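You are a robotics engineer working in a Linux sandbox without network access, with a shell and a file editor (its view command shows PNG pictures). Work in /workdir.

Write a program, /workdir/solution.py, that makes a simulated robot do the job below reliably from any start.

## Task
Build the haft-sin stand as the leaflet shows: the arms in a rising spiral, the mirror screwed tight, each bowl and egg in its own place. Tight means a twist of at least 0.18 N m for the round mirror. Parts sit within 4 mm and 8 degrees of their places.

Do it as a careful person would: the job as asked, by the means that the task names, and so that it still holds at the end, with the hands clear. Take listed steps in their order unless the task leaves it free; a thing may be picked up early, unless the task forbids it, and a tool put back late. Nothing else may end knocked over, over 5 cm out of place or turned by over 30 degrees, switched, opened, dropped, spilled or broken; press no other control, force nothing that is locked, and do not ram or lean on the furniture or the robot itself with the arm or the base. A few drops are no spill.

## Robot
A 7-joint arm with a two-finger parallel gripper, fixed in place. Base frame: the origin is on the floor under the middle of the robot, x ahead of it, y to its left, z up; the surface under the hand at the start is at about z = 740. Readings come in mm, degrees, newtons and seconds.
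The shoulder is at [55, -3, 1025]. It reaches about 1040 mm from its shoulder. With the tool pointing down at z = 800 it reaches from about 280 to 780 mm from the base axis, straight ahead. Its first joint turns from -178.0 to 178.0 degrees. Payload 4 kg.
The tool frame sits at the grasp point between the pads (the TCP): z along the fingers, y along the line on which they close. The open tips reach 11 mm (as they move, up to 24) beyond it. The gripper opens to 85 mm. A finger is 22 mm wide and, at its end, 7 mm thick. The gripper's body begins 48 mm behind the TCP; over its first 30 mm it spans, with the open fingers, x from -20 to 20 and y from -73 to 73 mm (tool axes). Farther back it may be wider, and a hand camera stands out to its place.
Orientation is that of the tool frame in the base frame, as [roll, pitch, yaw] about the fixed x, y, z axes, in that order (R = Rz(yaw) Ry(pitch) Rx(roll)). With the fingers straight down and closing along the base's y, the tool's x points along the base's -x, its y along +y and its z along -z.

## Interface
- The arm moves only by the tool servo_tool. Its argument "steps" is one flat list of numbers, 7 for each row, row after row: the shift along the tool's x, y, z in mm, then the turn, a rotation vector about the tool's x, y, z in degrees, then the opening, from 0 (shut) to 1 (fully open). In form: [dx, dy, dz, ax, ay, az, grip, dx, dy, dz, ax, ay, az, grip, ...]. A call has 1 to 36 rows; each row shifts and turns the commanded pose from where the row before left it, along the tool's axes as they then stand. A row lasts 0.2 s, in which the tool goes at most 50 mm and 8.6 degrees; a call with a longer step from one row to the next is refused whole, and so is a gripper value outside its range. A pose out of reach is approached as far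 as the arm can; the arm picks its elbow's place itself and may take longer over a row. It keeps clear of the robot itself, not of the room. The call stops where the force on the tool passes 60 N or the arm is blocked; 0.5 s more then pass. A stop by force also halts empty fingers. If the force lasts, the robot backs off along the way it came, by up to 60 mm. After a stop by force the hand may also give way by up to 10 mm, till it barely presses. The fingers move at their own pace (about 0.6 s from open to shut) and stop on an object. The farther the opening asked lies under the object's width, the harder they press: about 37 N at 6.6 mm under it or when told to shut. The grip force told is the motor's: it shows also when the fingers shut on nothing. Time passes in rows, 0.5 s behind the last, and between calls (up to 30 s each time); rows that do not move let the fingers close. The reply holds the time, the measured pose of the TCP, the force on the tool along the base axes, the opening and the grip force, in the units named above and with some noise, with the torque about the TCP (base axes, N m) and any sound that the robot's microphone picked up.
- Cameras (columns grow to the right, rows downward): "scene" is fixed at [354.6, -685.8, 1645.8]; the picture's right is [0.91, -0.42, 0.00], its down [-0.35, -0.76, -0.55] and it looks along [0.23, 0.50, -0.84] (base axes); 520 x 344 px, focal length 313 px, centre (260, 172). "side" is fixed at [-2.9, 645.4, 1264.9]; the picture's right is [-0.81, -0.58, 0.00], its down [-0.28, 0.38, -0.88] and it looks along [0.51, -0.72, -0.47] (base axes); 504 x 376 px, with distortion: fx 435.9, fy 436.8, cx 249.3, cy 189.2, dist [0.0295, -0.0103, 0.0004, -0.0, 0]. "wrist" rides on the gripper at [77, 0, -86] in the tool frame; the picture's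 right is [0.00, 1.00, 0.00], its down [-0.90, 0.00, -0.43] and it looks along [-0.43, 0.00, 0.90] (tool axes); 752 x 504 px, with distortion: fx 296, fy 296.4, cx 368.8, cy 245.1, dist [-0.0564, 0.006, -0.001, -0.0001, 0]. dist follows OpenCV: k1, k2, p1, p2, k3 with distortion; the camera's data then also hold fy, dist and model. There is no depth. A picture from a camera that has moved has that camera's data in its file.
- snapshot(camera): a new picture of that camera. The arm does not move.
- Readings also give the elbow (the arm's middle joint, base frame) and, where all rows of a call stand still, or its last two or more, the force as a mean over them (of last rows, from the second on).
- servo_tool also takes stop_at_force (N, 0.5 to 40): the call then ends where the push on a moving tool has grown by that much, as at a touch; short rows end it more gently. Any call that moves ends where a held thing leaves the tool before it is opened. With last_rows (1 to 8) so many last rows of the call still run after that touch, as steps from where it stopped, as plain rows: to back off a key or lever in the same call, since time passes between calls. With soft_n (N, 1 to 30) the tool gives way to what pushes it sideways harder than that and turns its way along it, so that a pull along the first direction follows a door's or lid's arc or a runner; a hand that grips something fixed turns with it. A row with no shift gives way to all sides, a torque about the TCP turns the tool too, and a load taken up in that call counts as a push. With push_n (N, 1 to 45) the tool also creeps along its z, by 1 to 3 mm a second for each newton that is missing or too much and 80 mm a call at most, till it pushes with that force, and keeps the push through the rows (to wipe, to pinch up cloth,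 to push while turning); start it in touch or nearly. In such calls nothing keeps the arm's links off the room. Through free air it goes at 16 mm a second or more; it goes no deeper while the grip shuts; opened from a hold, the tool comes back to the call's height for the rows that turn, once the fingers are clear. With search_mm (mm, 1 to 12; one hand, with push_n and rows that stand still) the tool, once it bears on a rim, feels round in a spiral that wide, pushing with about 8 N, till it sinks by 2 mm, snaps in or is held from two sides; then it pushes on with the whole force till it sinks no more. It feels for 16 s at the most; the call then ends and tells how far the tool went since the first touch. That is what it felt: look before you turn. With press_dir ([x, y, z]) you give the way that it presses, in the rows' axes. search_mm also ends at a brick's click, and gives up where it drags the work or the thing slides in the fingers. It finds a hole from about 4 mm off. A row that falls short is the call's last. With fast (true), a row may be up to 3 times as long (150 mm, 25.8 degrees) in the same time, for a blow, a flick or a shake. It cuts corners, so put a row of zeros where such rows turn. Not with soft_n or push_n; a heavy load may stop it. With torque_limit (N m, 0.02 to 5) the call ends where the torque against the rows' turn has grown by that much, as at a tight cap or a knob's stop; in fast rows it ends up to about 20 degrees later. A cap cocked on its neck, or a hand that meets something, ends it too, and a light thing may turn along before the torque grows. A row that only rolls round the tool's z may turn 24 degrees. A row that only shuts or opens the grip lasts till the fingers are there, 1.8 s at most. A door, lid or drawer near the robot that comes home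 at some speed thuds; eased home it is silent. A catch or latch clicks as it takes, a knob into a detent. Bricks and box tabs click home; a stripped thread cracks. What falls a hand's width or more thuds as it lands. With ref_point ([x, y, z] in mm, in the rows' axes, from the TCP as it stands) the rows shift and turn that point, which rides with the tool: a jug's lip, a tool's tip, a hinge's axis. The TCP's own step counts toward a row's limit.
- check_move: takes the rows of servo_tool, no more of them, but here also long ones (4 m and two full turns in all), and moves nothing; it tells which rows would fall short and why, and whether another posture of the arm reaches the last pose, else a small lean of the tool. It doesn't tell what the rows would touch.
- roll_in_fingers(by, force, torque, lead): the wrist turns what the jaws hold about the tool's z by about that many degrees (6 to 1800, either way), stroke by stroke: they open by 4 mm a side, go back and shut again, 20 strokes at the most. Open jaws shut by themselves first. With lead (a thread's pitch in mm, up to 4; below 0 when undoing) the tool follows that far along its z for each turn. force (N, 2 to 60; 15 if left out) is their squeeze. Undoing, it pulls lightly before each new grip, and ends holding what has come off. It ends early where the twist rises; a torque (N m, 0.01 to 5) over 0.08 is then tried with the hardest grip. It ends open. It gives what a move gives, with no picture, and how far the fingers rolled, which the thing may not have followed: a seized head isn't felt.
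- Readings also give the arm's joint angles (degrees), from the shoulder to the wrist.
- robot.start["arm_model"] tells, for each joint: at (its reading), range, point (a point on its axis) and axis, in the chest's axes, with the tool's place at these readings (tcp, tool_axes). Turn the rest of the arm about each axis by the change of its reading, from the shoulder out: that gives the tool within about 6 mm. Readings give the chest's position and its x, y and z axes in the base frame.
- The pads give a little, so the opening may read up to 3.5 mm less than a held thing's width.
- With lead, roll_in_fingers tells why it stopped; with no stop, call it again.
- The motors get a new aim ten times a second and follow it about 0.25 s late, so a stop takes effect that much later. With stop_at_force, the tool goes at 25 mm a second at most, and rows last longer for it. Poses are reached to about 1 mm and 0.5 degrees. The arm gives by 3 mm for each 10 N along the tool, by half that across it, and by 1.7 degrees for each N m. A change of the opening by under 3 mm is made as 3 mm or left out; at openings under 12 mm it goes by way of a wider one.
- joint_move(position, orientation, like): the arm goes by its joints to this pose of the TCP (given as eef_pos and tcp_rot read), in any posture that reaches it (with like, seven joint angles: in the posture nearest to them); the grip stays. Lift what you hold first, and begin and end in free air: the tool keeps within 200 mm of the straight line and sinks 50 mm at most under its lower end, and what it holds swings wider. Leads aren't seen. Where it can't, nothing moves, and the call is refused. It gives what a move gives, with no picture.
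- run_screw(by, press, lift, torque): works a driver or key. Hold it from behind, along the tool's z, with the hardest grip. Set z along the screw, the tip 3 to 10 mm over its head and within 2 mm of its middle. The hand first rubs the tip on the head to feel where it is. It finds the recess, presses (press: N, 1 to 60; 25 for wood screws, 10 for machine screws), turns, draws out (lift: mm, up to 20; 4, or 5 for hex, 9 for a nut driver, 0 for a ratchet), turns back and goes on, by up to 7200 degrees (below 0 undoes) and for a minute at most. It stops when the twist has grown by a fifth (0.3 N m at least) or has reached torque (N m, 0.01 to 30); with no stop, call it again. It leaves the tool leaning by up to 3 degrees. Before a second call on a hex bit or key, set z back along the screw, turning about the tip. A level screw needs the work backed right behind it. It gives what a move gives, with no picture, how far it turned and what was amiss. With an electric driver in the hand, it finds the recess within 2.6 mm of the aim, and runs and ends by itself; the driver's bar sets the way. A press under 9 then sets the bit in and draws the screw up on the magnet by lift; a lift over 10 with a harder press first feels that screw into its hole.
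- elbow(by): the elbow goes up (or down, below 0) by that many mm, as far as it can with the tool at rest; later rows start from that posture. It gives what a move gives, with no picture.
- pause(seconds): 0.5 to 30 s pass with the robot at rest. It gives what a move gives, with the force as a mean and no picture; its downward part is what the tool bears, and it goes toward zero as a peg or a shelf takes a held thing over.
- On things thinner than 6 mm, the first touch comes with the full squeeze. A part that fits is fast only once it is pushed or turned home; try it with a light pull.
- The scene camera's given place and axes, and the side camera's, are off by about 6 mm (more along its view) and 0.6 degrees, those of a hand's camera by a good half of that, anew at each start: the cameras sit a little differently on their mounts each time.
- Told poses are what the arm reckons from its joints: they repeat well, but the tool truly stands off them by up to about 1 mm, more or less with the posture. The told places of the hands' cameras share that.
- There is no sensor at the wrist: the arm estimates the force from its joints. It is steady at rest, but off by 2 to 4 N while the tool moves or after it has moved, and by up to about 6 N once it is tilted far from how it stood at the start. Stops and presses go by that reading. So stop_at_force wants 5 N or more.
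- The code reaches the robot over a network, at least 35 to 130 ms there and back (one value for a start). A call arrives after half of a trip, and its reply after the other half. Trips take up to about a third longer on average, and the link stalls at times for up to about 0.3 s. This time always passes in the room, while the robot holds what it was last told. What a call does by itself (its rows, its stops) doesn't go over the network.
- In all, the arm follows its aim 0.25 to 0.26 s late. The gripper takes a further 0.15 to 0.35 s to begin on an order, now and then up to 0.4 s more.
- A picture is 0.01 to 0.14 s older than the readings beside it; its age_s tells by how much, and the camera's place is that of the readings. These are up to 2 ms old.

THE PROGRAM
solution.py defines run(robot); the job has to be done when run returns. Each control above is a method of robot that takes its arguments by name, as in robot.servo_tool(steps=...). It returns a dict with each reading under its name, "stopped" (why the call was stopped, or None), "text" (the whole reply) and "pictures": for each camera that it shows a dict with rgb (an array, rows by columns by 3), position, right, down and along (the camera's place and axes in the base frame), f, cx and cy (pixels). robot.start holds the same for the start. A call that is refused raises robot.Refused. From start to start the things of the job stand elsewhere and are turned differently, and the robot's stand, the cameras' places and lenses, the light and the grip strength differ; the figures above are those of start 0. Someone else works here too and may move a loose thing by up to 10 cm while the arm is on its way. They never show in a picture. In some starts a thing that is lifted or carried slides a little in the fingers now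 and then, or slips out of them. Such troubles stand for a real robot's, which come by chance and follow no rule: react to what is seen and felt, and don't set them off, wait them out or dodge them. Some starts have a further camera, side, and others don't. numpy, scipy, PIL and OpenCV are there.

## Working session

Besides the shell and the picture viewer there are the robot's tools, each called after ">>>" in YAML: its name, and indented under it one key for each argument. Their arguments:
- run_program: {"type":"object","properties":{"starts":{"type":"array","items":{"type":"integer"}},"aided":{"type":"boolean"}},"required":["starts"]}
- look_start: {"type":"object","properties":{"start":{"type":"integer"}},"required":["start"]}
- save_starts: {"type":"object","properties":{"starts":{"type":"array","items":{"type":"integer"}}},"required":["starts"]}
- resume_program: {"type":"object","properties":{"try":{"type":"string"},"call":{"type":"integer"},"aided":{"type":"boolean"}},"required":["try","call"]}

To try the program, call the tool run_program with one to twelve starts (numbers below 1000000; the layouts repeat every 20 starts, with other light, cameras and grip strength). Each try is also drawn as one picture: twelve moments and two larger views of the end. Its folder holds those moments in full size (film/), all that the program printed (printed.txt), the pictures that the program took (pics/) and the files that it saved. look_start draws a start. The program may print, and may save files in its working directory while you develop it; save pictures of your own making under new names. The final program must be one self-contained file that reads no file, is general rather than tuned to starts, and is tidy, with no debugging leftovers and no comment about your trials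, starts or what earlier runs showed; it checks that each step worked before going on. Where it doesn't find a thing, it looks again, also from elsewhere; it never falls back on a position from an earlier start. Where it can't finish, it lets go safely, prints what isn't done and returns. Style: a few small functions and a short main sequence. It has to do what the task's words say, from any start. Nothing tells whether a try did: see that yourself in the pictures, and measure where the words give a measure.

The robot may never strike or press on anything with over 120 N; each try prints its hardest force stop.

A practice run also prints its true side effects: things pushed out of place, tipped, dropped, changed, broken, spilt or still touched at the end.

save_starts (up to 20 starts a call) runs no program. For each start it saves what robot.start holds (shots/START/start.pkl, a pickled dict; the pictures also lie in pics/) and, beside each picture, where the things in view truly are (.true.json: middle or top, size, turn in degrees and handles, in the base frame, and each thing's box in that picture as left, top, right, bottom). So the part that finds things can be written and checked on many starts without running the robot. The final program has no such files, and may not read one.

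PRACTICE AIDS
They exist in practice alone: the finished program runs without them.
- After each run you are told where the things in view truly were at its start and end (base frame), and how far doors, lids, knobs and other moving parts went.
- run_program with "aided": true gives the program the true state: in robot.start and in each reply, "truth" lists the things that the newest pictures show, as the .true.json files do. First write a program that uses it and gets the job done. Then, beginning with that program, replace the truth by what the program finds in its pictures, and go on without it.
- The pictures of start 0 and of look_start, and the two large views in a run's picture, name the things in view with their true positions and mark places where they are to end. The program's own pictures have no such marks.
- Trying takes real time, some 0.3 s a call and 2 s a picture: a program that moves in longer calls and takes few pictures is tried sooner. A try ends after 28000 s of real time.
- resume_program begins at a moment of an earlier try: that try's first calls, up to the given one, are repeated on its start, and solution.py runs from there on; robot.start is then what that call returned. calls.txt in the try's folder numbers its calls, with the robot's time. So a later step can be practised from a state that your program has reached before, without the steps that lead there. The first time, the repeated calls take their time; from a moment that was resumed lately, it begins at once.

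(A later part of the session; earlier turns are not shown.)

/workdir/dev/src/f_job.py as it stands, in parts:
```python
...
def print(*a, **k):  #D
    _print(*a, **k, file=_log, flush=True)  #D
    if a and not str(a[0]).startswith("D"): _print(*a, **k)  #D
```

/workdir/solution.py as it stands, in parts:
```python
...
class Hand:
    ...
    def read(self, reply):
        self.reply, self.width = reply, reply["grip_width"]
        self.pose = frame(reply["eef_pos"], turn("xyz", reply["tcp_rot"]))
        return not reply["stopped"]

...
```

View /workdir/dev/end059.png

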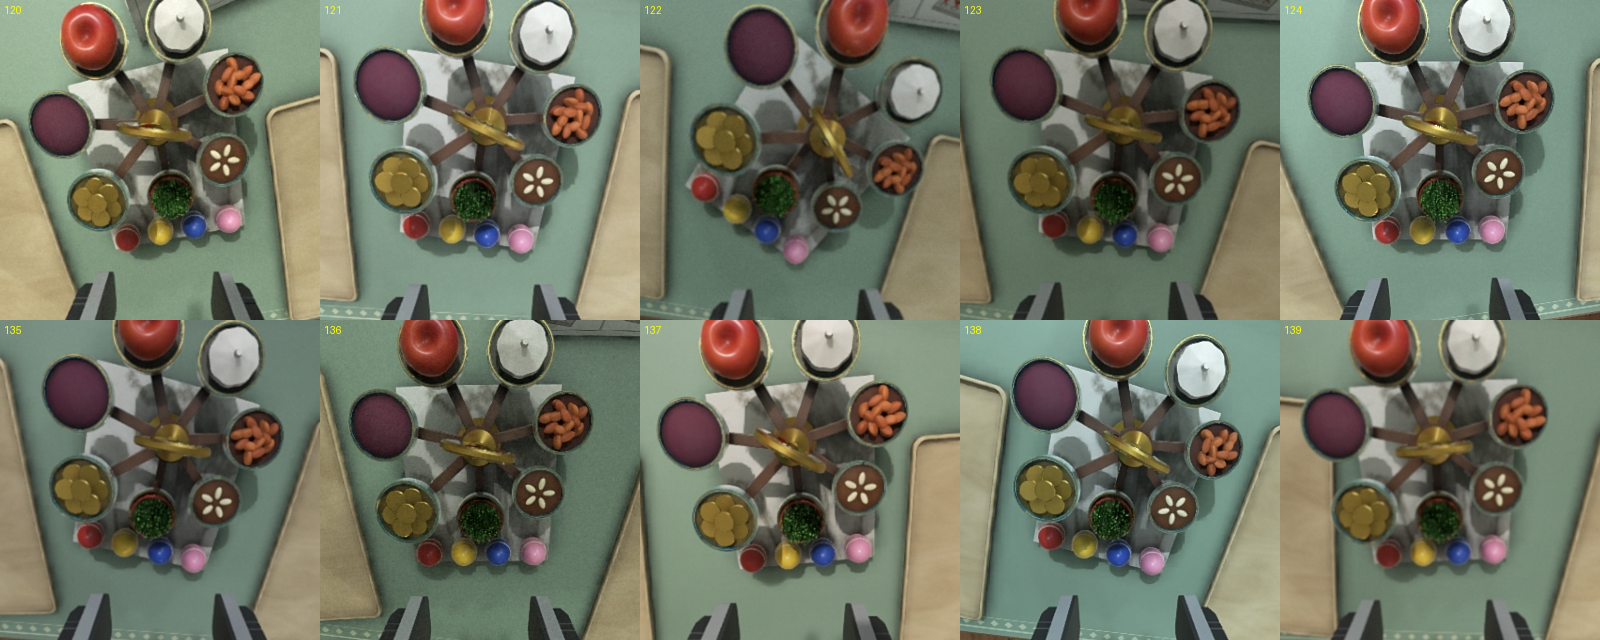

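```bash
cd /workdir && cmp solution.py dev/final_v5.py && echo identical && python3 -c "import ast;ast.parse(open('solution.py').read());print('parses')" && wc -l solution.py && grep -nE "truth|open\(|pickle|imwrite|np\.load" solution.py
```

```text
identical
parses
1380 solution.py
```

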